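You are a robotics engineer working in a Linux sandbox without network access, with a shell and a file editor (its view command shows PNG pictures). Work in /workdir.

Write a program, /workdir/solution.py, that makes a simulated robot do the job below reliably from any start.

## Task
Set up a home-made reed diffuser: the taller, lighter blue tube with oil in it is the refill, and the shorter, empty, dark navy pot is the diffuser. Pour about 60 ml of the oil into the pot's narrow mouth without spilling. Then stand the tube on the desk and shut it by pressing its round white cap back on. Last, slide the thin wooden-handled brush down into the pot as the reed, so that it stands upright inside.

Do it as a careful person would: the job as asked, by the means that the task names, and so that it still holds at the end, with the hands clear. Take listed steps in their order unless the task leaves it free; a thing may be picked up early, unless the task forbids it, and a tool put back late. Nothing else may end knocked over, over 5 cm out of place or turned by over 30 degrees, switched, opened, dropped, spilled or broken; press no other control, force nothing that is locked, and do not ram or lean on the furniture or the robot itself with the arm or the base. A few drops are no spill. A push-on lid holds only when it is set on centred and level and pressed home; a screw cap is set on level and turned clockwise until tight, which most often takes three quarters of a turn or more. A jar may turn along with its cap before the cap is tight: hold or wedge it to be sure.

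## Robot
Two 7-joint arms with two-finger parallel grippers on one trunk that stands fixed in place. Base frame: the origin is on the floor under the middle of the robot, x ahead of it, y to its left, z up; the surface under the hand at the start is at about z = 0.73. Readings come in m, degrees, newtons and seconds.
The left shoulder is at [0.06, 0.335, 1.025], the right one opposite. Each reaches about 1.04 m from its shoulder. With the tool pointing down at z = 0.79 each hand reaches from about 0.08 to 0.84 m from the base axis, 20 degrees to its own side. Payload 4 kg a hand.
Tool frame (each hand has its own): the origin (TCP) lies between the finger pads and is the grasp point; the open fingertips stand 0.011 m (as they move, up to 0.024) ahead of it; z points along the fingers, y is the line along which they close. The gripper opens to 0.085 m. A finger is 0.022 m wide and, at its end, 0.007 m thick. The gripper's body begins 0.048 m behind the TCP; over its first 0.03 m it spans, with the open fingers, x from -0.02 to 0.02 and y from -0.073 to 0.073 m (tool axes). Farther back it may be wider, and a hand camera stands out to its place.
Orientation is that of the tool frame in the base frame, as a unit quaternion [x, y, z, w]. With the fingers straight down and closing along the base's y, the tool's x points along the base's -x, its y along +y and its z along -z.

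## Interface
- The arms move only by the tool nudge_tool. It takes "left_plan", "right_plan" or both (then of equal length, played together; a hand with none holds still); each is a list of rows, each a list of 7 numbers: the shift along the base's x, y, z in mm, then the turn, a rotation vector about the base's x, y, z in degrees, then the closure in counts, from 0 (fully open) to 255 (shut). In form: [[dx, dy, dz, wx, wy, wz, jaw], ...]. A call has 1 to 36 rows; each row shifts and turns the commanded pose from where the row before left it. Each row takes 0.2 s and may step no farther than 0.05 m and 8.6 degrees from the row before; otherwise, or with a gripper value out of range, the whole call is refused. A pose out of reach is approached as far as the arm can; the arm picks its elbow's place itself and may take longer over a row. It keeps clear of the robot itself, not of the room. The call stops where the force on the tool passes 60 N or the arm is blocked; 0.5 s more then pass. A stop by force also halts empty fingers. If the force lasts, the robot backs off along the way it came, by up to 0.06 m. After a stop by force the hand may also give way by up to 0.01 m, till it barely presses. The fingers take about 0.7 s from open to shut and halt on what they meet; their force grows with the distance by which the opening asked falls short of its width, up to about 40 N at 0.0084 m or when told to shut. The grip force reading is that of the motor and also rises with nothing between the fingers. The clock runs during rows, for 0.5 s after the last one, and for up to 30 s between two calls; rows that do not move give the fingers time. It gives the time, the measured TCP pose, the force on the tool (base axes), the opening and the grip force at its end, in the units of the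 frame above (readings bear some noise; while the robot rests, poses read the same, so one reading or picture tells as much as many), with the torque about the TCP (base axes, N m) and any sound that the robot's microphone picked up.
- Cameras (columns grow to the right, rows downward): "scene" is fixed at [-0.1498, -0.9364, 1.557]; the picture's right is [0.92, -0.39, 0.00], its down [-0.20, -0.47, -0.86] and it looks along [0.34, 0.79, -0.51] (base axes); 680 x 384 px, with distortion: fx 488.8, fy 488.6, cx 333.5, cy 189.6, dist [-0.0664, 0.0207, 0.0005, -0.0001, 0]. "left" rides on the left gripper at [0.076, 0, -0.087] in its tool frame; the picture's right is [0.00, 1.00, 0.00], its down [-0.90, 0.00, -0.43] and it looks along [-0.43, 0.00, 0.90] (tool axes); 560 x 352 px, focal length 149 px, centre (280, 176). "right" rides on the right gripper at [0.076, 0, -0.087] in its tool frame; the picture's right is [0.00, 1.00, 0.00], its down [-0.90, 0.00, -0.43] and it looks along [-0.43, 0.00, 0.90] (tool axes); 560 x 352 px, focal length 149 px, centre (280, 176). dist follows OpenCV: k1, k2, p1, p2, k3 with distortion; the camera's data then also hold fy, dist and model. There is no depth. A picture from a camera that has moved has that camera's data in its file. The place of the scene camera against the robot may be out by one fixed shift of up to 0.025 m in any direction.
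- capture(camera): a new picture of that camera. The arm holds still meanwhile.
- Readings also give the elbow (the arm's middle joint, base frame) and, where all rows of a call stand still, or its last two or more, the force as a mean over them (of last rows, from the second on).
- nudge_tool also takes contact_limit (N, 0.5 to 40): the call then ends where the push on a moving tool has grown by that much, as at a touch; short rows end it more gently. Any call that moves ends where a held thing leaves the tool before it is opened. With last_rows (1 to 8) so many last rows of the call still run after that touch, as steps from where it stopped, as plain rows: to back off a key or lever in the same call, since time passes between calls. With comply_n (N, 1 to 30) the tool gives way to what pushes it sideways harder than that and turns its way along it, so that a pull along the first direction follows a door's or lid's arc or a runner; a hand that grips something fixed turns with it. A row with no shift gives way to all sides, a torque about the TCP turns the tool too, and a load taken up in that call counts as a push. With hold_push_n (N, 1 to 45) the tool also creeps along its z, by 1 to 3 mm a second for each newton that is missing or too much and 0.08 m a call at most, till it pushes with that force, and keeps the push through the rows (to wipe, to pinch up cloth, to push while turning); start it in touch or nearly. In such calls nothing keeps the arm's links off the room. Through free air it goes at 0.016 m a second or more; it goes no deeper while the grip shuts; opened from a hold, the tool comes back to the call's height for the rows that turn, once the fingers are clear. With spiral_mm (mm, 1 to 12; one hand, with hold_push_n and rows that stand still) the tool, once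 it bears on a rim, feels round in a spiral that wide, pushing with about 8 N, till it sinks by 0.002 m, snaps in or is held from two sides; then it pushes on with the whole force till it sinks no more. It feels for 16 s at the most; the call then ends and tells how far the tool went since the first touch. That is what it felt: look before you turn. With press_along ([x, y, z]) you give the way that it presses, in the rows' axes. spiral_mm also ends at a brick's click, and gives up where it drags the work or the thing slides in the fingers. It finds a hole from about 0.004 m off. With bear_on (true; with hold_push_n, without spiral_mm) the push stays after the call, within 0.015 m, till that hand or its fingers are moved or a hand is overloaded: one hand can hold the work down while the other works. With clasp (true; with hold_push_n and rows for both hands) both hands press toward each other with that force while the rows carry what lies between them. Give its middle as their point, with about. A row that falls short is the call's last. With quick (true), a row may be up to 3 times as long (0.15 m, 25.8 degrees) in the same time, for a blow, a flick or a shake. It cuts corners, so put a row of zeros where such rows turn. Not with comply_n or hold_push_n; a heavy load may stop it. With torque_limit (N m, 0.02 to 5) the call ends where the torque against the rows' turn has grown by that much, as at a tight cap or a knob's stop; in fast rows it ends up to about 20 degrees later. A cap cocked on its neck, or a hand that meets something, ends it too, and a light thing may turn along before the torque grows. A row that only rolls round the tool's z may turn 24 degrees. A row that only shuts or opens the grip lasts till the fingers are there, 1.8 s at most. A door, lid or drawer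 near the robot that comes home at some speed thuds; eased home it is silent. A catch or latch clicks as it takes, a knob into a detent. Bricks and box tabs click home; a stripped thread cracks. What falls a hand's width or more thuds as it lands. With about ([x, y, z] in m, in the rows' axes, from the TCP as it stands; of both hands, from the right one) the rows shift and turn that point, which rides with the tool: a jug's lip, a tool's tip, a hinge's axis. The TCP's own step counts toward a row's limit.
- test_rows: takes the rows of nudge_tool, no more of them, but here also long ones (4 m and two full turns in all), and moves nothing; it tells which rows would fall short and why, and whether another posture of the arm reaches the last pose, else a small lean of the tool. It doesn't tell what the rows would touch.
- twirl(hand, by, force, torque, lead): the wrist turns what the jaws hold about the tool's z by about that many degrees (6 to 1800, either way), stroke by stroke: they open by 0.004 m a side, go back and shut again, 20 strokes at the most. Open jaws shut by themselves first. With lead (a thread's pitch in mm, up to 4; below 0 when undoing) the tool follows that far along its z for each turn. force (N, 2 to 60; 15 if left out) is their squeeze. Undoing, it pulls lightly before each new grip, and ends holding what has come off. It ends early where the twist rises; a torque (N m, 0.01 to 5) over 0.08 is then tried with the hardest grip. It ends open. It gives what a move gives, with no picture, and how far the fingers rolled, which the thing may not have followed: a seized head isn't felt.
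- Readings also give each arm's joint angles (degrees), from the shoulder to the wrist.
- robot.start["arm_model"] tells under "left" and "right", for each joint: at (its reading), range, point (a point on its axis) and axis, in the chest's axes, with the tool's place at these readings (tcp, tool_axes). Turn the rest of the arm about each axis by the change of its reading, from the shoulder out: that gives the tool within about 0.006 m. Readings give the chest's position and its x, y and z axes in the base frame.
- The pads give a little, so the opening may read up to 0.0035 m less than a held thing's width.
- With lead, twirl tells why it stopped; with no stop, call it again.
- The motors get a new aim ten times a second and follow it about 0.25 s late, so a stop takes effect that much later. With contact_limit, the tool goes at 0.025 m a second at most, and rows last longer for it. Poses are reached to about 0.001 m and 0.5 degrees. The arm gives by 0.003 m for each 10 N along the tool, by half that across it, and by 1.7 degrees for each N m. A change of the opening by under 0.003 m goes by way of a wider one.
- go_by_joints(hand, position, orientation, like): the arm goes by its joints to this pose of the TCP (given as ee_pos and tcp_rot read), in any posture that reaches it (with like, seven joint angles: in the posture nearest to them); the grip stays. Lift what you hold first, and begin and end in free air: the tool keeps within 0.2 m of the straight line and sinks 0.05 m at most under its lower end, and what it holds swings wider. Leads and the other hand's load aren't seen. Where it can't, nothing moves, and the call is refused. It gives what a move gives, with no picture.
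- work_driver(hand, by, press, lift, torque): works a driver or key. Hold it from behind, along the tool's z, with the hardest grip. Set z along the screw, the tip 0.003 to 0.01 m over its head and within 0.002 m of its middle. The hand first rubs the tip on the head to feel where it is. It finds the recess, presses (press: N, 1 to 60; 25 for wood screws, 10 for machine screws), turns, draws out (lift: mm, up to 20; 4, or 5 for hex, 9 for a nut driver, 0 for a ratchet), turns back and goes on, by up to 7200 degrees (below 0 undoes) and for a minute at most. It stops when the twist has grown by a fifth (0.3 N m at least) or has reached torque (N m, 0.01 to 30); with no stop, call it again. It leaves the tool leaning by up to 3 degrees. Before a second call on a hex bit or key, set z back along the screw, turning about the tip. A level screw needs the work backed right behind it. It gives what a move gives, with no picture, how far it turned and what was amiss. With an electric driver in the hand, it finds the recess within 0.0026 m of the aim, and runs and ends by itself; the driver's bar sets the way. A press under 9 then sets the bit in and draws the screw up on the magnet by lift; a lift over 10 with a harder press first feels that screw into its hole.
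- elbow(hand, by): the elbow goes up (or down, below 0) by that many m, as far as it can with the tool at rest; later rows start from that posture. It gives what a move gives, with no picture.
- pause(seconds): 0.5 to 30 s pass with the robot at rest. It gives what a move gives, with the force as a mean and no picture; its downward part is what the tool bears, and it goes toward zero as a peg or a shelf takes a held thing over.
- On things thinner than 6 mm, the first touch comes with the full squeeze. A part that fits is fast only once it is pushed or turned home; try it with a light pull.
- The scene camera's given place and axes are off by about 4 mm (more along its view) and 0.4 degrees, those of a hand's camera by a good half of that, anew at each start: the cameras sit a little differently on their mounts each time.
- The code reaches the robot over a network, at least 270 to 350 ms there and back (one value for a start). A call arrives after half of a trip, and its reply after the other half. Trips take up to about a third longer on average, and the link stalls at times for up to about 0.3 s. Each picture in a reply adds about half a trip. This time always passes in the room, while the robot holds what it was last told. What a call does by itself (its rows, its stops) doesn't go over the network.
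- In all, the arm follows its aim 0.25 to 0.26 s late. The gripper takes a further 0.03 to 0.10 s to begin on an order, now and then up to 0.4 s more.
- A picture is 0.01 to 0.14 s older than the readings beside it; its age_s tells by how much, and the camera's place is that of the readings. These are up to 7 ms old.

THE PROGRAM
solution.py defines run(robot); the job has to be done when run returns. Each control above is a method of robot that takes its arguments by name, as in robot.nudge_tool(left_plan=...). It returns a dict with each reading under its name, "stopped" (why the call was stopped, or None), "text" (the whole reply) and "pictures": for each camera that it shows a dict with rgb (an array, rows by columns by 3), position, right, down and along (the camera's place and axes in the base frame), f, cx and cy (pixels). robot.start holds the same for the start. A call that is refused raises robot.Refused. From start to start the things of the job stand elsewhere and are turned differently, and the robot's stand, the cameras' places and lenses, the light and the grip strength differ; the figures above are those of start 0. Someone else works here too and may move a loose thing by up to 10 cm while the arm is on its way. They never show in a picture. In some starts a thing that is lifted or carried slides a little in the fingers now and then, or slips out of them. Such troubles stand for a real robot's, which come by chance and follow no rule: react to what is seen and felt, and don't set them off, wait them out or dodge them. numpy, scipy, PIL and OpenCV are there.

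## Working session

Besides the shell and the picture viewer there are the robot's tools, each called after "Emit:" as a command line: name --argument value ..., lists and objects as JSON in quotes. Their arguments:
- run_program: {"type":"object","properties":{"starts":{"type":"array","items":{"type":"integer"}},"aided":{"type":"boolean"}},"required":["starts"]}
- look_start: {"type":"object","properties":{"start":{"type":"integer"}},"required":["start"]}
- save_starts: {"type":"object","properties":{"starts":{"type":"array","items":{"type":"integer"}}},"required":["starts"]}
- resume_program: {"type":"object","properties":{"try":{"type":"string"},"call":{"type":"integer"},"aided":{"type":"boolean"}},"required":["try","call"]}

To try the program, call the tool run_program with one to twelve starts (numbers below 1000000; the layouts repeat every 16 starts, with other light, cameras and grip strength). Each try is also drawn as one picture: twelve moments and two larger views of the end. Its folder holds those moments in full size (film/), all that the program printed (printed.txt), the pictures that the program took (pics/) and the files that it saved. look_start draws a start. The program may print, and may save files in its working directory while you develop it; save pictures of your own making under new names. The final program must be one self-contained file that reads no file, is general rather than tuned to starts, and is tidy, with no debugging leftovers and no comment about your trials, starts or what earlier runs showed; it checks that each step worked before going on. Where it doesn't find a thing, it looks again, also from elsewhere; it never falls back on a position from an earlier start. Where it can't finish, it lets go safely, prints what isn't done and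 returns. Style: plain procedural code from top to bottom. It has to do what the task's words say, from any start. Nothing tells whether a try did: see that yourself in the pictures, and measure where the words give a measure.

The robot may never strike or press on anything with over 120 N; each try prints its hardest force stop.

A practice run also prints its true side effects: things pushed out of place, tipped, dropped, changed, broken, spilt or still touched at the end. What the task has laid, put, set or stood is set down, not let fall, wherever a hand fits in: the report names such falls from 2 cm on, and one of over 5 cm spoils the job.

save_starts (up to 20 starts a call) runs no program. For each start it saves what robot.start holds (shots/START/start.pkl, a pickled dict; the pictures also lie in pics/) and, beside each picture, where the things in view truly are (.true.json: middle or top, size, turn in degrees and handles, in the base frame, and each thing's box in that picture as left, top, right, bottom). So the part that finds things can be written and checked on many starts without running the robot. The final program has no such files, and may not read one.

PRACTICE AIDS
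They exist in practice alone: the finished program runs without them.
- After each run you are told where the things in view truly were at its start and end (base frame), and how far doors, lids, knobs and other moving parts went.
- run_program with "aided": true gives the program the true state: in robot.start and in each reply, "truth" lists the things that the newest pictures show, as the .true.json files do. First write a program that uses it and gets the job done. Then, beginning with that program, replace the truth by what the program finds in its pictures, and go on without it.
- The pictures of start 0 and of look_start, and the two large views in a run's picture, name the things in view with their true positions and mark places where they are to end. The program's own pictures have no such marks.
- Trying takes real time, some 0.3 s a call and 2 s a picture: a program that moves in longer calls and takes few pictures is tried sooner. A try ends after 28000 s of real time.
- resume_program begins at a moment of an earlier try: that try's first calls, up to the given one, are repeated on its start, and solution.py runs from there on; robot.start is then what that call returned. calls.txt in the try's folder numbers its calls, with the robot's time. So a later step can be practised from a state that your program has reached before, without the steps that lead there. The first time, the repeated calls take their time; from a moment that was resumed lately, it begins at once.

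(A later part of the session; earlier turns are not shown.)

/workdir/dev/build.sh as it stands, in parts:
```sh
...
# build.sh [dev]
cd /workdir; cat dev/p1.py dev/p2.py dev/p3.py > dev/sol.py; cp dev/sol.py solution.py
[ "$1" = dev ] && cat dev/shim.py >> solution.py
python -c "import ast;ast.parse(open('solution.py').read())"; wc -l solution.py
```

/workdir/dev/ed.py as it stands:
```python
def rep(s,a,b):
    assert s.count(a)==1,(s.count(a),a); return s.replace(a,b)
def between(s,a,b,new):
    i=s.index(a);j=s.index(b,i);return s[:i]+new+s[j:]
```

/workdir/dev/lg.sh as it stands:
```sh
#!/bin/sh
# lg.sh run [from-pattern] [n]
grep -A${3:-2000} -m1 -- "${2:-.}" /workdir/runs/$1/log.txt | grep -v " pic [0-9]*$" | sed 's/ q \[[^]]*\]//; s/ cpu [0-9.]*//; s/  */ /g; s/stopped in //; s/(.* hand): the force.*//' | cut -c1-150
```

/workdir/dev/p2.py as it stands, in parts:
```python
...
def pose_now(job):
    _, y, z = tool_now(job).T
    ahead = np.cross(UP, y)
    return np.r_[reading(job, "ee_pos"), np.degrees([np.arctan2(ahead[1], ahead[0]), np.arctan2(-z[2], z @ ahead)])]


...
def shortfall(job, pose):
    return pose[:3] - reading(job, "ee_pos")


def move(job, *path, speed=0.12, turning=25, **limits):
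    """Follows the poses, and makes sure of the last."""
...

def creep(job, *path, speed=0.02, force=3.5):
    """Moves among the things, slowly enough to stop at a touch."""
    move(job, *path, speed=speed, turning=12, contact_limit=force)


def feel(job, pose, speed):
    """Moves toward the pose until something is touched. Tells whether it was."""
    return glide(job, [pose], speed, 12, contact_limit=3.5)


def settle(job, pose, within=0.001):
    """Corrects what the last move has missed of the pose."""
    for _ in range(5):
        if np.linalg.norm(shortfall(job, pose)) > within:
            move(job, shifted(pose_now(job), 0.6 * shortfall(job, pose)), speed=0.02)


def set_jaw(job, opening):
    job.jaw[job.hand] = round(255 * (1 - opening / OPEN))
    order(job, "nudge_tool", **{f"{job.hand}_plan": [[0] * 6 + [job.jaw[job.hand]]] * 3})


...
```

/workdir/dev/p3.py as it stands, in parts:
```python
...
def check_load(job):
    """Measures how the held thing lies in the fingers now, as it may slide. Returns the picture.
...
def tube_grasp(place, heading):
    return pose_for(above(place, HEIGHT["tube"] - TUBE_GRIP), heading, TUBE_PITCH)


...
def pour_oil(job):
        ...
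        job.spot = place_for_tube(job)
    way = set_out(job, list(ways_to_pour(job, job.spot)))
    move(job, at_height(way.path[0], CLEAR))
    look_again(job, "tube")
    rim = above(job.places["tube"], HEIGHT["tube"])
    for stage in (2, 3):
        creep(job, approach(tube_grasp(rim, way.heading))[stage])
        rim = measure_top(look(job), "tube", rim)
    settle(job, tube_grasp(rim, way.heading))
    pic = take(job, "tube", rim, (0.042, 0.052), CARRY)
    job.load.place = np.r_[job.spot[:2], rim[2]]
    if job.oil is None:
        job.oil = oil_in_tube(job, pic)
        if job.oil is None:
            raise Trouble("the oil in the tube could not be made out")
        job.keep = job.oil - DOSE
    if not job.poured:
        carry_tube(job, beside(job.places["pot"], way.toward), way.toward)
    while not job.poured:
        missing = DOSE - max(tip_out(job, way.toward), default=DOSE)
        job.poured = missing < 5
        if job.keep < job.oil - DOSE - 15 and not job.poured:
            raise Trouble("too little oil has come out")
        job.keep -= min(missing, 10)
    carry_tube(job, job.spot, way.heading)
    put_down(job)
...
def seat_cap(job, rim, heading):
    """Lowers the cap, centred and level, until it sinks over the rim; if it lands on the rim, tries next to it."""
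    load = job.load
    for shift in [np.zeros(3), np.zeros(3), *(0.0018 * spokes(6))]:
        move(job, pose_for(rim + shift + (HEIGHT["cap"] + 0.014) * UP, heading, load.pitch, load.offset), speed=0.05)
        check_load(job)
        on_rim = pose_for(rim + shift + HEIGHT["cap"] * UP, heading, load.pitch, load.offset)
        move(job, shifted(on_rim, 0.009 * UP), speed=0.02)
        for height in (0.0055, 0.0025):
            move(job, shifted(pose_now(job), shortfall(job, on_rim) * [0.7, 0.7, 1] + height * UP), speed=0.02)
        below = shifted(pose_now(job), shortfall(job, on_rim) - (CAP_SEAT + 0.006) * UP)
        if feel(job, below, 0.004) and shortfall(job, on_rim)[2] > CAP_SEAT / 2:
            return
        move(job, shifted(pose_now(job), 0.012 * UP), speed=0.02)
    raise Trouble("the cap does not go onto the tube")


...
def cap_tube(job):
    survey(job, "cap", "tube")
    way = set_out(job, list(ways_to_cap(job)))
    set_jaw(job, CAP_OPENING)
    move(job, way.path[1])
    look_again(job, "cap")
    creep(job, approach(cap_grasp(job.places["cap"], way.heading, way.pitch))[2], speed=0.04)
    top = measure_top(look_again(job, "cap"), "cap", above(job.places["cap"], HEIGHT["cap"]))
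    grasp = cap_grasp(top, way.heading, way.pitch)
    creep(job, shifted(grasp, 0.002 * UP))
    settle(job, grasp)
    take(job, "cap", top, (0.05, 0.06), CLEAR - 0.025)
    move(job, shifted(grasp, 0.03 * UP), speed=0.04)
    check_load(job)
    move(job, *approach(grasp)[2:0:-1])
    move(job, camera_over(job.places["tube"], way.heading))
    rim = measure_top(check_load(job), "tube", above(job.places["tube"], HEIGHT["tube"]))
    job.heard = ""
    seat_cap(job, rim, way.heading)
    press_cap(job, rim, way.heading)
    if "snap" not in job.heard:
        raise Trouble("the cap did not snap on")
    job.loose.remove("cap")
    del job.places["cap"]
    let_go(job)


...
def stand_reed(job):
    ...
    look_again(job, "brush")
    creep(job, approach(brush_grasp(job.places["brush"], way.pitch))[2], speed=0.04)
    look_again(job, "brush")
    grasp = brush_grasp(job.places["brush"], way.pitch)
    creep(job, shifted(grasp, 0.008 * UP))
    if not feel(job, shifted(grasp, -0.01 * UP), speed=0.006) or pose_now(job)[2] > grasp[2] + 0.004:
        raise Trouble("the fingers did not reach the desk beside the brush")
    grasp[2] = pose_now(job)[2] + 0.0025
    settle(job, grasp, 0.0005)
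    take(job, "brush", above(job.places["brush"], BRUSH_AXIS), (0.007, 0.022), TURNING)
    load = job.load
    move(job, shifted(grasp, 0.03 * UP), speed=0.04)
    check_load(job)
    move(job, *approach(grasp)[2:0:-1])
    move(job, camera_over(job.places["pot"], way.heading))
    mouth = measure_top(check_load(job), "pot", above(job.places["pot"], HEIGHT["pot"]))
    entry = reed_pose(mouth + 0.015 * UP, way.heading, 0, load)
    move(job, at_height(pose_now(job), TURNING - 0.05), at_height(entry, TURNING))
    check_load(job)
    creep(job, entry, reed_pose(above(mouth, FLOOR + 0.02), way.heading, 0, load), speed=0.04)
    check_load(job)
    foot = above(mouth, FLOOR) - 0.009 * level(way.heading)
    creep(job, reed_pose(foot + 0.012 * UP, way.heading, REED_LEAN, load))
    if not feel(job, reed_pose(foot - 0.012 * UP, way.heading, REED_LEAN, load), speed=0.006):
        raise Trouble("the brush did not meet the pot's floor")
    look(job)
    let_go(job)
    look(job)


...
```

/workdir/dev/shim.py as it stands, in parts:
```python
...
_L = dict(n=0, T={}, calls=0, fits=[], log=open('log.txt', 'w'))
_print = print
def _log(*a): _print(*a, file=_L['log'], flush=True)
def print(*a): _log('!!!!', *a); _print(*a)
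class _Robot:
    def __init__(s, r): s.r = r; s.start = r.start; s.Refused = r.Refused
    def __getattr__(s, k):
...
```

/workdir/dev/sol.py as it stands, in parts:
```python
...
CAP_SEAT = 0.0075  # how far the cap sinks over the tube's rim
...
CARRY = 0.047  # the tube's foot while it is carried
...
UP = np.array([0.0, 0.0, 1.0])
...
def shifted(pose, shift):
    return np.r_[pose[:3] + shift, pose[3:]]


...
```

```bash
cd /workdir; dev/lg.sh 014_start19 "OIL tube" 3
python - <<'E'
import sys; sys.path.insert(0,'dev')
from ed import *
s=open('dev/p2.py').read()
s=between(s,'def settle','def set_jaw','')
s=rep(s,'def creep(job, *path, speed=0.02, force=3.5):','def creep(job, *path):')
s=rep(s,'speed=speed, turning=12, contact_limit=force)','speed=0.03, turning=12, contact_limit=1.0)')
s=rep(s,'''def feel(job, pose, speed):''','''def feel(job, pose, speed, force=3):''')
s=rep(s,'contact_limit=3.5)','contact_limit=force)')
open('dev/p2.py','w').write(s)
s=open('dev/p3.py').read()
s=rep(s,'    settle(job, tube_grasp(rim, way.heading))\n','')
s=rep(s,'''    if not job.poured:
        carry_tube''','''    move(job, shifted(pose_now(job), CARRY * UP), speed=0.04)
    check_load(job)
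    if not job.poured:
        carry_tube''')
s=between(s,'        move(job, shifted(on_rim, 0.009 * UP), speed=0.02)','        if feel(job, below','''        for height, gain in ((0.009, 1), (0.006, 1 / 2), (0.003, 1 / 3)):
            move(job, shifted(pose_now(job), shortfall(job, on_rim) * [gain, gain, 1] + height * UP), speed=0.02)
        below = shifted(pose_now(job), (shortfall(job, on_rim)[2] - CAP_SEAT - 0.006) * UP)
''')
s=rep(s,'''    creep(job, shifted(grasp, 0.002 * UP))
    settle(job, grasp)
''','''    creep(job, grasp)
''')
s=rep(s,'    settle(job, grasp, 0.0005)\n','    move(job, grasp, speed=0.01)\n')
s=s.replace('way.pitch))[2], speed=0.04)','way.pitch))[2])').replace('way.heading, 0, load), speed=0.04)','way.heading, 0, load))')
s=rep(s,'REED_LEAN, load), speed=0.006):','REED_LEAN, load), 0.006, 1):')
open('dev/p3.py','w').write(s)
s=open('dev/shim.py').read()
s=rep(s,"def print(*a): _log('!!!!', *a); _print(*a)","""def print(*a):
    _log('!!!!', *a); _print(*a); _L.setdefault('said', []).append(a)
    if _L['said'].count(a) >= 3 and 'sli' not in a[0]: raise SystemError('same trouble thrice')""")
open('dev/shim.py','w').write(s)
E
dev/build.sh dev; python -m pyflakes dev/sol.py 2>&1 | head
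```

```text
 OIL tube 151.91650392220805
 c21 t60 nudge l [486.5 -65.4 802.5 15.1 30. ] w48.0 F [0.1, 1.1, -0.4] STOP row 2 
!!!! While pouring the oil and standing the tube on the desk, the hand was stopped on its way.
1040 solution.py
python3.13: No module named pyflakes
```

Emit:
run_program --starts '[2,0,5,19]' --aided true

```text
start 2: the program crashed; ended at 59 s after 21 calls; force stops 0; side effects: ball tube is still touched; picture: runs/016_start2/film.png
truly, at the start (base frame, m): ball tube middle [0.437, -0.057, 0.797], turned -86.0 degrees; brush pot middle [0.485, 0.196, 0.785], turned -75.0 degrees; dusting brush middle [0.45, -0.222, 0.734], turned -180.0 degrees; brush pot top [0.485, 0.196, 0.736], turned -75.0 degrees; ball tube cap middle [0.4, -0.15, 0.741], turned 180.0 degrees; table tennis ball middle [0.62, -0.115, 0.754], turned -15.0 degrees; table tennis ball middle [0.635, -0.18, 0.754], turned 179.0 degrees; sponge middle [0.595, 0.13, 0.746]
truly, at the end (base frame, m): ball tube middle [0.436, -0.056, 0.845], turned -85.0 degrees; brush pot middle [0.485, 0.196, 0.785], turned -75.0 degrees; dusting brush middle [0.45, -0.222, 0.734], turned -180.0 degrees; brush pot top [0.485, 0.196, 0.736], turned -75.0 degrees; ball tube cap middle [0.4, -0.15, 0.741], turned 180.0 degrees; table tennis ball middle [0.62, -0.115, 0.754], turned -15.0 degrees; table tennis ball middle [0.648, -0.07, 0.754], turned -112.0 degrees; table tennis ball middle [0.635, -0.18, 0.754], turned 179.0 degrees; ball tray middle [0.66, -0.13, 0.746], turned 180.0 degrees; sponge middle [0.595, 0.13, 0.746]; table tennis ball middle [0.69, -0.125, 0.754], turned 82.0 degrees; table tennis ball middle [0.7, -0.065, 0.754], turned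 151.0 degrees; cracked ball middle [0.696, -0.197, 0.751], turned -83.0 degrees; usb stick middle [0.636, -0.325, 0.734], turned -110.0 degrees; mug middle [0.62, 0.3, 0.777], turned -140.0 degrees; wooden riser middle [0.867, 0.012, 0.809], turned 180.0 degrees
Traceback (most recent call last):
  File "solution.py", line 1040, in run
    def run(robot): _run(_Robot(robot))
                    ~~~~^^^^^^^^^^^^^^^
  File "solution.py", line 984, in run
    step(job)
    ~~~~^^^^^
  File "solution.py", line 811, in pour_oil
    carry_tube(job, beside(job.places["pot"], way.toward), way.toward)
    ~~~~~~~~~~^^^^^^^^^^^^^^^^^^^^^^^^^^^^^^^^^^^^^^^^^^^^^^^^^^^^^^^^
  File "solution.py", line 746, in carry_tube
    creep(job, carrying_pose(station, station[2], job.load), speed=0.03, force=1.1)
    ~~~~~^^^^^^^^^^^^^^^^^^^^^^^^^^^^^^^^^^^^^^^^^^^^^^^^^^^^^^^^^^^^^^^^^^^^^^^^^^
TypeError: creep() got an unexpected keyword argument 'speed'

start 0: the program crashed; ended at 63 s after 23 calls; force stops 0; side effects: ball tube is still touched; picture: runs/016_start0/film.png
truly, at the start (base frame, m): ball tube middle [0.44, -0.068, 0.797], turned 120.0 degrees; brush pot middle [0.303, 0.355, 0.785], turned -98.0 degrees; dusting brush middle [0.4, -0.222, 0.734], turned -180.0 degrees; brush pot top [0.303, 0.355, 0.736], turned -98.0 degrees; ball tube cap middle [0.35, -0.15, 0.741], turned 180.0 degrees; table tennis ball middle [0.57, -0.115, 0.754], turned -15.0 degrees; table tennis ball middle [0.585, -0.18, 0.754], turned 179.0 degrees; table tennis ball middle [0.598, -0.07, 0.754], turned -112.0 degrees; ball tray middle [0.61, -0.13, 0.746], turned 180.0 degrees; table tennis ball middle [0.64, -0.125, 0.754], turned 82.0 degrees; cracked ball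 middle [0.646, -0.197, 0.751], turned -83.0 degrees; table tennis ball middle [0.65, -0.065, 0.754], turned 151.0 degrees; usb stick middle [0.586, -0.325, 0.734], turned -110.0 degrees; plastic tub middle [0.817, 0.012, 0.956], turned 180.0 degrees; mug middle [0.57, 0.3, 0.777], turned -140.0 degrees
truly, at the end (base frame, m): ball tube middle [0.44, -0.068, 0.845], turned 121.0 degrees; brush pot middle [0.303, 0.355, 0.785], turned -98.0 degrees; dusting brush middle [0.4, -0.222, 0.734], turned -180.0 degrees; brush pot top [0.303, 0.355, 0.736], turned -98.0 degrees; ball tube cap middle [0.35, -0.15, 0.741], turned 180.0 degrees; table tennis ball middle [0.57, -0.115, 0.754], turned -15.0 degrees; table tennis ball middle [0.598, -0.07, 0.754], turned -112.0 degrees; table tennis ball middle [0.585, -0.18, 0.754], turned 179.0 degrees; ball tray middle [0.61, -0.13, 0.746], turned 180.0 degrees; table tennis ball middle [0.64, -0.125, 0.754], turned 82.0 degrees; table tennis ball middle [0.65, -0.065, 0.754], turned 151.0 degrees; sponge middle [0.545, 0.13, 0.746]; cracked ball middle [0.646, -0.197, 0.751], turned -83.0 degrees; usb stick middle [0.586, -0.325, 0.734], turned -110.0 degrees; top pedestal drawer middle [0.493, 0.03, 0.503], slid to 0.0 (shut 0.0, open 0.455); wooden riser middle [0.817, 0.012, 0.809], turned 180.0 degrees
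truly, parts that move: top pedestal drawer slides from 0 (shut) to 455 (open) mm: 0 at the start, 0 to 0 on the way, 0 at the end
Traceback (most recent call last):
  File "solution.py", line 1040, in run
    def run(robot): _run(_Robot(robot))
                    ~~~~^^^^^^^^^^^^^^^
  File "solution.py", line 984, in run
    step(job)
    ~~~~^^^^^
  File "solution.py", line 811, in pour_oil
    carry_tube(job, beside(job.places["pot"], way.toward), way.toward)
    ~~~~~~~~~~^^^^^^^^^^^^^^^^^^^^^^^^^^^^^^^^^^^^^^^^^^^^^^^^^^^^^^^^
  File "solution.py", line 746, in carry_tube
    creep(job, carrying_pose(station, station[2], job.load), speed=0.03, force=1.1)
    ~~~~~^^^^^^^^^^^^^^^^^^^^^^^^^^^^^^^^^^^^^^^^^^^^^^^^^^^^^^^^^^^^^^^^^^^^^^^^^^
TypeError: creep() got an unexpected keyword argument 'speed'

start 5: the program crashed; ended at 59 s after 21 calls; force stops 0; side effects: ball tube is still touched; picture: runs/016_start5/film.png
truly, at the start (base frame, m): ball tube middle [0.417, -0.045, 0.797], turned -155.0 degrees; brush pot middle [0.52, 0.017, 0.785], turned 85.0 degrees; dusting brush middle [0.4, -0.222, 0.734], turned -180.0 degrees; brush pot top [0.52, 0.017, 0.736], turned 85.0 degrees; ball tube cap middle [0.35, -0.15, 0.741], turned 180.0 degrees; sponge middle [0.545, 0.13, 0.746]; table tennis ball middle [0.585, -0.18, 0.754], turned 179.0 degrees; table tennis ball middle [0.57, -0.115, 0.754], turned -15.0 degrees; table tennis ball middle [0.598, -0.07, 0.754], turned -112.0 degrees; plastic tub middle [0.817, 0.012, 0.956], turned -180.0 degrees; cracked ball middle [0.646, -0.197, 0.751], turned -83.0 degrees; ball tray middle [0.61, -0.13, 0.746], turned -180.0 degrees; usb stick middle [0.586, -0.325, 0.734], turned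 -110.0 degrees; table tennis ball middle [0.64, -0.125, 0.754], turned 82.0 degrees; mug middle [0.57, 0.3, 0.777], turned -140.0 degrees; table tennis ball middle [0.65, -0.065, 0.754], turned 151.0 degrees
truly, at the end (base frame, m): ball tube middle [0.417, -0.044, 0.845], turned -155.0 degrees; brush pot middle [0.52, 0.017, 0.785], turned 85.0 degrees; dusting brush middle [0.4, -0.222, 0.734], turned -180.0 degrees; brush pot top [0.52, 0.017, 0.736], turned 85.0 degrees; ball tube cap middle [0.35, -0.15, 0.741], turned 180.0 degrees; table tennis ball middle [0.57, -0.115, 0.754], turned -15.0 degrees; table tennis ball middle [0.598, -0.07, 0.754], turned -112.0 degrees; table tennis ball middle [0.585, -0.18, 0.754], turned 179.0 degrees; ball tray middle [0.61, -0.13, 0.746], turned -180.0 degrees; sponge middle [0.545, 0.13, 0.746]; table tennis ball middle [0.65, -0.065, 0.754], turned 151.0 degrees; table tennis ball middle [0.64, -0.125, 0.754], turned 82.0 degrees; cracked ball middle [0.646, -0.197, 0.751], turned -83.0 degrees; usb stick middle [0.586, -0.325, 0.734], turned -110.0 degrees; mug middle [0.57, 0.3, 0.777], turned -140.0 degrees; wooden riser middle [0.817, 0.012, 0.809], turned -180.0 degrees
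Traceback (most recent call last):
  File "solution.py", line 1040, in run
    def run(robot): _run(_Robot(robot))
                    ~~~~^^^^^^^^^^^^^^^
  File "solution.py", line 984, in run
    step(job)
    ~~~~^^^^^
  File "solution.py", line 811, in pour_oil
    carry_tube(job, beside(job.places["pot"], way.toward), way.toward)
    ~~~~~~~~~~^^^^^^^^^^^^^^^^^^^^^^^^^^^^^^^^^^^^^^^^^^^^^^^^^^^^^^^^
  File "solution.py", line 746, in carry_tube
    creep(job, carrying_pose(station, station[2], job.load), speed=0.03, force=1.1)
    ~~~~~^^^^^^^^^^^^^^^^^^^^^^^^^^^^^^^^^^^^^^^^^^^^^^^^^^^^^^^^^^^^^^^^^^^^^^^^^^
TypeError: creep() got an unexpected keyword argument 'speed'

start 19: the program crashed; ended at 126 s after 50 calls; force stops 0; side effects: ball tube is still touched; picture: runs/016_start19/film.png
truly, at the start (base frame, m): ball tube middle [0.485, -0.064, 0.797], turned -47.0 degrees; brush pot middle [0.393, 0.196, 0.785], turned 116.0 degrees; dusting brush middle [0.4, -0.222, 0.734], turned -180.0 degrees; brush pot top [0.393, 0.196, 0.736], turned 116.0 degrees; ball tube cap middle [0.35, -0.15, 0.741], turned 180.0 degrees; table tennis ball middle [0.57, -0.115, 0.754], turned -15.0 degrees; table tennis ball middle [0.585, -0.18, 0.754], turned 179.0 degrees; table tennis ball middle [0.598, -0.07, 0.754], turned -112.0 degrees; table tennis ball middle [0.64, -0.125, 0.754], turned 82.0 degrees; ball tray middle [0.61, -0.13, 0.746], turned 180.0 degrees; cracked ball middle [0.646, -0.197, 0.751], turned -83.0 degrees
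truly, at the end (base frame, m): ball tube middle [0.495, -0.043, 0.844], turned -50.0 degrees; brush pot middle [0.393, 0.196, 0.785], turned 116.0 degrees; dusting brush middle [0.4, -0.222, 0.734], turned -180.0 degrees; brush pot top [0.393, 0.196, 0.736], turned 116.0 degrees; table tennis ball middle [0.57, -0.115, 0.754], turned -15.0 degrees; table tennis ball middle [0.598, -0.07, 0.754], turned -112.0 degrees; ball tray middle [0.61, -0.13, 0.746], turned 180.0 degrees; table tennis ball middle [0.65, -0.065, 0.754], turned 151.0 degrees; table tennis ball middle [0.585, -0.18, 0.754], turned 179.0 degrees; table tennis ball middle [0.64, -0.125, 0.754], turned 82.0 degrees; sponge middle [0.545, 0.13, 0.746]; ball tube cap middle [0.35, -0.15, 0.741], turned 180.0 degrees; cracked ball middle [0.646, -0.197, 0.751], turned -83.0 degrees; usb stick middle [0.586, -0.325, 0.734], turned -110.0 degrees; wooden riser middle [0.817, 0.012, 0.809], turned 180.0 degrees; plastic tub middle [0.817, 0.012, 0.956], turned 180.0 degrees
truly, parts that move: top pedestal drawer slides from 0 (shut) to 455 (open) mm: 0 at the start, 0 to 0 on the way, 0 at the end
While pouring the oil and standing the tube on the desk, the tube has slid too far in the fingers.
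While getting clear, the tube has slid too far in the fingers.
Traceback (most recent call last):
  File "solution.py", line 1040, in run
    def run(robot): _run(_Robot(robot))
                    ~~~~^^^^^^^^^^^^^^^
  File "solution.py", line 984, in run
    step(job)
    ~~~~^^^^^
  File "solution.py", line 811, in pour_oil
    carry_tube(job, beside(job.places["pot"], way.toward), way.toward)
    ~~~~~~~~~~^^^^^^^^^^^^^^^^^^^^^^^^^^^^^^^^^^^^^^^^^^^^^^^^^^^^^^^^
  File "solution.py", line 746, in carry_tube
    creep(job, carrying_pose(station, station[2], job.load), speed=0.03, force=1.1)
    ~~~~~^^^^^^^^^^^^^^^^^^^^^^^^^^^^^^^^^^^^^^^^^^^^^^^^^^^^^^^^^^^^^^^^^^^^^^^^^^
TypeError: creep() got an unexpected keyword argument 'speed'
```

```bash
cd /workdir && cat dev/p1.py
```

```text
"""Sets up a reed diffuser: pours 60 ml from the tube into the pot, caps the tube, stands the brush in the pot.

Everything is found with the two hand cameras. A pose of a hand is (x, y, z, heading, pitch): the fingers
close along a level line, the camera is on top or leads along the heading, and the tool points down by pitch.
"""
from types import SimpleNamespace

import cv2
import numpy as np
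from scipy.ndimage import distance_transform_edt, map_coordinates
from scipy.optimize import least_squares
from scipy.spatial.transform import Rotation

# The desk and the sizes of the things, in metres.
DESK = 0.73
RADIUS = {"tube": 0.0239, "pot": 0.0254, "cap": 0.0275}
HEIGHT = {"tube": 0.135, "pot": 0.110, "cap": 0.022}
BORE = {"tube": 0.021, "pot": 0.0225}
FLOOR = 0.006
BRUSH_HALF = 0.098
BRUSH_AXIS = 0.005
CAP_SEAT = 0.0075  # how far the cap sinks over the tube's rim

# The least contrast of their edges in a picture, the desk being 1.
CONTRAST = {"tube": 0.08, "pot": 0.15, "cap": 0.04, "brush": 0.08, "oil": 0.04}

# The robot.
SIDE = {"left": 1, "right": -1}
OPEN = 0.085
TRUNK = [(-0.05, 0, 0.05, 2), (0.06, 0.335, 0.06, 2), (0.06, -0.335, 0.06, 2)]  # x, y, radius, height

# How the job is done. Heights count from the desk, angles are in degrees.
DOSE = 60  # ml
ATTEMPTS = 7  # at each step
VIEWPOINTS = [(0.36, 0.17, 0), (0.54, 0.3, 0), (0.33, 0.42, 30), (0.52, 0.16, 30)]  # x, y, heading of the left hand
HIGH = 0.37  # where the arms swing freely
TURNING = 0.32  # where the brush is turned upright
CLEAR = 0.195  # where the fingers pass over all things
CARRY = 0.047  # the tube's foot while it is carried
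TUBE_GRIP = 0.062  # below its rim
TUBE_PITCH = 30
CAP_OPENING = 0.075
BRUSH_GRIP = 0.04  # from its middle toward the bristles
BRUSH_OPENING = 0.039
REED_LEAN = 5  # just enough to rest against the pot's rim

# The grid of the map of clutter.
CORNER = np.array([0.15, -0.6, DESK])
CELL = 0.01

UP = np.array([0.0, 0.0, 1.0])


class Trouble(Exception):
    """A step did not work out and has to be begun again."""


# ---------------------------------------------------------------- geometry

def level(heading):
    """The level unit vector(s) along a heading in degrees."""
    angle = np.radians(heading)
    return np.stack([np.cos(angle), np.sin(angle), np.zeros_like(angle)], -1)


def above(place, height):
    """The point(s) so high over a place on the desk."""
    xy = np.asarray(place, float)[..., :2]
    return np.concatenate([xy, np.full_like(xy[..., :1], DESK + height)], -1)


def unit(vector):
    return vector / np.maximum(np.linalg.norm(vector, axis=-1, keepdims=True), 1e-12)


def grid(*axes):
    """All combinations of the given values, one to a row."""
    return np.stack(np.meshgrid(*axes, indexing="ij"), -1).reshape(-1, len(axes))


def span(half, step):
    return np.arange(-half, half + step / 2, step)


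def spokes(count):
    """Level unit vectors all round."""
    return level(np.arange(count) * 360 / count)


def tool_axes(poses):
    """The tool's axes, as columns, at each pose."""
    ahead, pitch = level(poses[..., 3]), np.radians(poses[..., 4:])
    x, z = ahead * np.sin(pitch) + UP * np.cos(pitch), ahead * np.cos(pitch) - UP * np.sin(pitch)
    return np.stack([x, np.cross(z, x), z], -1)


def pose_for(point, heading, pitch, offset=(0, 0, 0)):
    """The pose at which what lies at offset from the TCP (tool axes) comes to the point."""
    pose = np.r_[point, heading, pitch]
    return shifted(pose, -tool_axes(pose) @ offset)


def shifted(pose, shift):
    return np.r_[pose[:3] + shift, pose[3:]]


def at_height(pose, height):
    return np.r_[above(pose, height), pose[3:]]


def along_path(path, marks, stations):
    """The poses at the stations on a path whose own poses lie at the marks."""
    return np.stack([np.interp(stations, marks, column) for column in np.transpose(path)], -1)


# ---------------------------------------------------------------- pictures

def prepare(raw, tcp, tool):
    """A picture in colours relative to the white desk, with the camera's and the tool's pose."""
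    rgb = raw["rgb"].astype(np.float32)
    upper = rgb[:len(rgb) * 4 // 7].reshape(-1, 3)
    light = upper.sum(1)
    low, high = np.percentile(light, [75, 90])
    rgb = cv2.GaussianBlur(rgb / np.median(upper[(light >= low) & (light <= high)], 0), (0, 0), 0.6)
    red, green, blue = np.moveaxis(rgb, 2, 0)
    warmth = (red - blue) / (red + blue + 0.1)
    grey = rgb.mean(2)
    neutral = (warmth > np.where(grey > 0.85, -0.06, -0.02)) & (warmth < 0.075)
    white = (grey > 0.5) & neutral & (np.abs(2 * green - red - blue) < 0.1)
    return SimpleNamespace(
        rgb=rgb, grey=grey, white=white.astype(np.float32),
        blue=np.clip(-warmth / 0.08 - 0.4, 0, 1) * (grey < 0.8),
        dark=np.clip((0.78 - grey) / 0.2, 0, 1) * np.clip(1.5 - warmth / 0.03, 0, 1),
        wood=np.clip(warmth / 0.07 - 0.6, 0, 1),
        ink=cv2.morphologyEx(grey, cv2.MORPH_BLACKHAT, np.ones((5, 5))),
        eye=np.array(raw["position"]), axes=np.array([raw["right"], raw["down"], raw["along"]]),
        f=raw["f"], centre=np.array([raw["cx"], raw["cy"]]) - 0.5, tcp=tcp, tool=tool)


def project(pic, points):
    seen = (points - pic.eye) @ pic.axes.T
    return seen[..., :2] / np.maximum(seen[..., 2:], 1e-4) * pic.f + pic.centre


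def pixels(layer, uv):
    return map_coordinates(layer, [uv[..., 1], uv[..., 0]], order=1)


def sample(pic, layer, points):
    """What a layer of the picture shows at points of the room; 0 outside the picture."""
    return pixels(layer, project(pic, points))


# ---------------------------------------------------------------- measuring by outlines

def arc(radius, half=176):
    """Points and tangents of a level circle, within half degrees of straight ahead."""
    rays = level(np.linspace(-half, half, 44))
    return np.array([radius * rays, np.cross(UP, rays)])


def outline_of(name):
    """Points and tangents of a thing's edges: the rim or top as it stands, the brush as it lies, bristles ahead."""
    if name == "tube":
        return np.concatenate([arc(RADIUS[name]), arc(BORE[name])], 1)
    if name != "brush":
        return arc(RADIUS[name], 120 if name == "pot" else 176)
    sides = [(x, side * np.interp(x, [-50, 5, 45, 57], [6, 4.8, 8.2, 8.7]), 3)
             for x, side in grid(np.r_[-40:15:8, 58:94:4], [-1, 1])]
    ends = grid([56.5, 73, 96], span(6, 3), [3])
    return np.array([np.vstack([sides, ends]) / 1000, [(1, 0, 0)] * len(sides) + [(0, 1, 0)] * len(ends)])


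def edges_near(pic, uv, normals, reach):
    """The strongest edge within reach (pixels) along each normal, and its contrast."""
    steps = span(reach, 0.125)
    line, half = uv[:, None] + normals[:, None] * steps[:, None], 0.75 * normals[:, None]
    contrast = np.linalg.norm([pixels(pic.rgb[..., c], line + half) - pixels(pic.rgb[..., c], line - half)
                               for c in range(3)], axis=0)
    peaks, middle = np.zeros_like(contrast), contrast[:, 1:-1]
    peaks[:, 1:-1] = middle * ((middle >= contrast[:, :-2]) & (middle >= contrast[:, 2:]))
    near = np.abs(steps - steps[peaks.argmax(1), None]) <= 1
    top = np.maximum(contrast - 0.85 * peaks.max(1, keepdims=True), 0) * near + 1e-9
    return uv + normals * (top @ steps / top.sum(1))[:, None], peaks.max(1)


def fit_outline(pic, outline, origin, axes, leeway, contrast):
    """Fits an outline that is expected at origin, in the given axes, to the edges in the picture.

    It may shift along the three axes and tip about the second (degrees) by about leeway. Returns
    these four values and the share of the outline that then lies on edges of the given contrast.
    """
    def drawn(values, points=outline[0]):
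        turn = Rotation.from_rotvec(values[..., 3:] * [0, 1, 0], degrees=True).as_matrix()
        return project(pic, origin + (values[..., None, :3] + points @ np.swapaxes(turn, -1, -2)) @ axes.T)

    def misses(values, edges, normals):
        return ((drawn(values) - edges) * normals).sum(1)

    def refined(values):
        for reach in (3, 2, 1.5):
            uv = drawn(values)
            normals = unit(drawn(values, outline[0] + 1e-4 * outline[1]) - uv)[:, ::-1] * [1, -1]
            edges, strengths = edges_near(pic, uv, normals, reach)
            weights = np.minimum(strengths / contrast, 1)
            values = least_squares(lambda v: np.r_[misses(v, edges, normals) * weights, 0.5 * v / leeway],
                                   values, x_scale=leeway, loss="cauchy", f_scale=reach / 4).x
        return values, np.mean(weights / (1 + (misses(values, edges, normals) / 0.8) ** 4))

    leeway = np.maximum(leeway, 1e-6)
    slopes = np.linalg.norm(np.gradient(pic.rgb, axis=(0, 1)), axis=(0, 3))
    edginess = cv2.GaussianBlur(np.tanh(slopes / 0.06), (0, 0), 1.0)
    counts = np.minimum(np.round(leeway / [0.0015, 0.0015, 0.002, 4]), 30).astype(int)
    trials = grid(*(np.arange(-n, n + 1) * half / max(n, 1) for n, half in zip(counts, leeway)))
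    marks = np.concatenate([pixels(edginess, drawn(part)).mean(1) for part in np.array_split(trials, 8)])
    return max((refined(values) for values in [np.zeros(4), *trials[np.argsort(-marks)[:3]]]), key=lambda fit: fit[1])


def level_axes(pic):
    """Ahead, left and up, as the hand that took the picture is headed."""
    ahead = unit(np.cross(UP, pic.tool[:, 1]))
    return np.column_stack([ahead, np.cross(UP, ahead), UP])


def measure_top(pic, name, guess):
    """The middle of the rim or top of a thing that stands on the desk, near the guess."""
    axes = level_axes(pic)
    values, support = fit_outline(pic, outline_of(name), guess, axes, (0.011, 0.011, 0.006, 0), CONTRAST[name])
    if support < 0.6 or np.abs(values).max() > 0.014:
        raise Trouble(f"the {name} is not where it was")
    return guess + axes @ values[:3]


def measure_oil(pic, name, rim, axes):
    """How many ml an upright vessel holds, by where the oil meets its far wall; None if that is not clear."""
    middle = (HEIGHT[name] - FLOOR) / 2
    values, support = fit_outline(pic, arc(BORE[name], 70), rim - (middle + 0.005) * axes[:, 2], axes,
                                  (0, 0, middle - 0.005, 0), CONTRAST["oil"])
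    return 1e6 * np.pi * BORE[name] ** 2 * (middle - 0.005 + values[2]) if support > 0.6 else None


# ---------------------------------------------------------------- finding things on the desk

def vessel_scores(pic, name, places):
    """How much the picture looks as if the tube or the pot stood at each place."""
    radius, height = RADIUS[name], HEIGHT[name]
    foot = above(places, 0)[:, None]
    away = unit((foot - pic.eye) * [1, 1, 0]) * radius
    aside = np.cross(UP, away)
    axis = foot + np.linspace(0.1, 1, 6)[:, None] * height * UP
    top = axis[:, -1:]
    inside = np.concatenate([axis + 0.7 * aside, axis - 0.7 * aside, top + 0.85 * radius * spokes(10),
                             foot - 0.6 * away], 1)
    outside = np.concatenate([axis[:, 1::2] + 1.5 * aside, axis[:, 1::2] - 1.5 * aside, top + 1.35 * away,
                              top + away + aside, top + away - aside, foot - 1.6 * away], 1)
    inside, outside = project(pic, inside), project(pic, outside)
    blueness = pixels(pic.blue, inside)
    red, green, blue = ((pixels(pic.rgb[..., c], inside) * blueness).sum(1) for c in range(3))
    hue = (green - red) / np.maximum(blue - red, 1e-6)
    fits = (hue > 0.2) & (hue < 0.75) if name == "tube" else np.abs(hue) < 0.2
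    shape = sum(pixels(layer, inside).mean(1) - pixels(layer, outside).mean(1) for layer in (pic.blue, pic.dark))
    return shape / 2 * fits * np.minimum(blueness.mean(1) / 0.25, 1)


def cap_scores(pic, places):
    """How much each place looks like the cap: a printed white disc that is lighter than its edge."""
    top, ring = above(places, HEIGHT["cap"])[:, None], RADIUS["cap"] * spokes(20)
    inner, outer = sample(pic, pic.grey, top + 0.84 * ring), sample(pic, pic.grey, top + 1.13 * ring)
    edge = np.tanh((inner - outer) / (inner + 0.01) / 0.05).mean(1)
    white = sample(pic, pic.white, top + 0.8 * ring).mean(1)
    around = sample(pic, pic.white, top + 2.2 * ring).mean(1)
    label = top + np.vstack([0.15 * ring[::4], 0.35 * ring[::2]])
    ink = sample(pic, pic.ink, label).mean(1) - np.median(sample(pic, pic.ink, top + 0.7 * ring[::2]), 1)
    return edge * white * np.minimum(around / 0.55, 1) * np.clip(0.4 + ink / 0.02, 0.3, 1)


def brush_scores(pic, places):
    """How much each (x, y, heading of the bristles) looks like the brush: a wooden strip, a ferrule, dark bristles."""
    middle = above(places, BRUSH_AXIS)[:, None]
    along, aside = level(places[:, 2])[:, None], level(places[:, 2] + 90)[:, None]

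    def mean(layer, stations, offsets):
        steps = grid(stations, offsets) / 1000
        return sample(pic, layer, middle + steps[:, :1] * along + steps[:, 1:] * aside).mean(1)

    handle = np.linspace(-92, 50, 10)
    wood = mean(pic.wood, handle, [-2.5, 2.5]) - mean(pic.wood, handle, [-13, 13])
    desk = np.minimum(mean(pic.white, handle[::2], [-22, 22]) / 0.7, 1)
    tip = mean(pic.wood, [-95, -90], [0]) - mean(pic.wood, [-101, -106], [0])
    ferrule = mean(pic.wood, [46, 52], [-3, 3]) - mean(pic.wood, [59, 65], [-3, 3])
    bristles = mean(pic.grey, [80, 90], [-17, 17]) - mean(pic.grey, [78, 86, 94], [-5, 5])
    return desk * wood * (0.5 + 0.15 * tip + 0.15 * ferrule + 0.2 * np.tanh(bristles / 0.2))


def scores(pics, name, places):
    """The score of each place in the two pictures that show the thing best."""
    marks = [brush_scores(pic, places) if name == "brush" else cap_scores(pic, places) if name == "cap"
             else vessel_scores(pic, name, places) for pic in pics]
    return np.sort(marks, 0)[-2:].mean(0)


def likely_places(pic, name, places):
    """Those of the places that have about the thing's colour; for the brush, each with all headings."""
    if name == "brush":
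        points = above(places, BRUSH_AXIS)
        around = sample(pic, pic.white, points[:, None] + 0.024 * spokes(8)).mean(1)
        places = places[np.argsort(-sample(pic, pic.wood, points) * (around > 0.55))[:500]]
        return np.c_[np.repeat(places, 60, 0), np.tile(np.arange(0, 360, 6), len(places))]
    layer, height = (pic.white, HEIGHT[name]) if name == "cap" else (pic.blue, 0.9 * HEIGHT[name])
    share = sample(pic, layer, above(places, height)[:, None] + 0.8 * RADIUS[name] * spokes(4)).mean(1)
    return places[share >= (0.7 if name == "cap" else 0.2) * share.max()]


def search(pics, name, middle=(0.48, 0.0), half=(0.32, 0.6)):
    """The best place for a thing within a rectangle of the desk, and its score (1 at best)."""
    field = grid(span(half[0], 0.004), span(half[1], 0.004)) + middle[:2]
    leads = []
    for pic in pics:
        places = likely_places(pic, name, field)
        leads.extend(places[np.argsort(-scores([pic], name, places))[:12]])
    nudges = grid(span(0.004, 0.002), span(0.004, 0.002), *([span(3, 1.5)] if name == "brush" else []))
    for size in (1, 0.5, 0.25):
        places = np.vstack([lead + size * nudges for lead in leads])
        marks = scores(pics, name, places)
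        leads = places[np.argsort(-marks)[:2]]
    return leads[0], marks.max()
```

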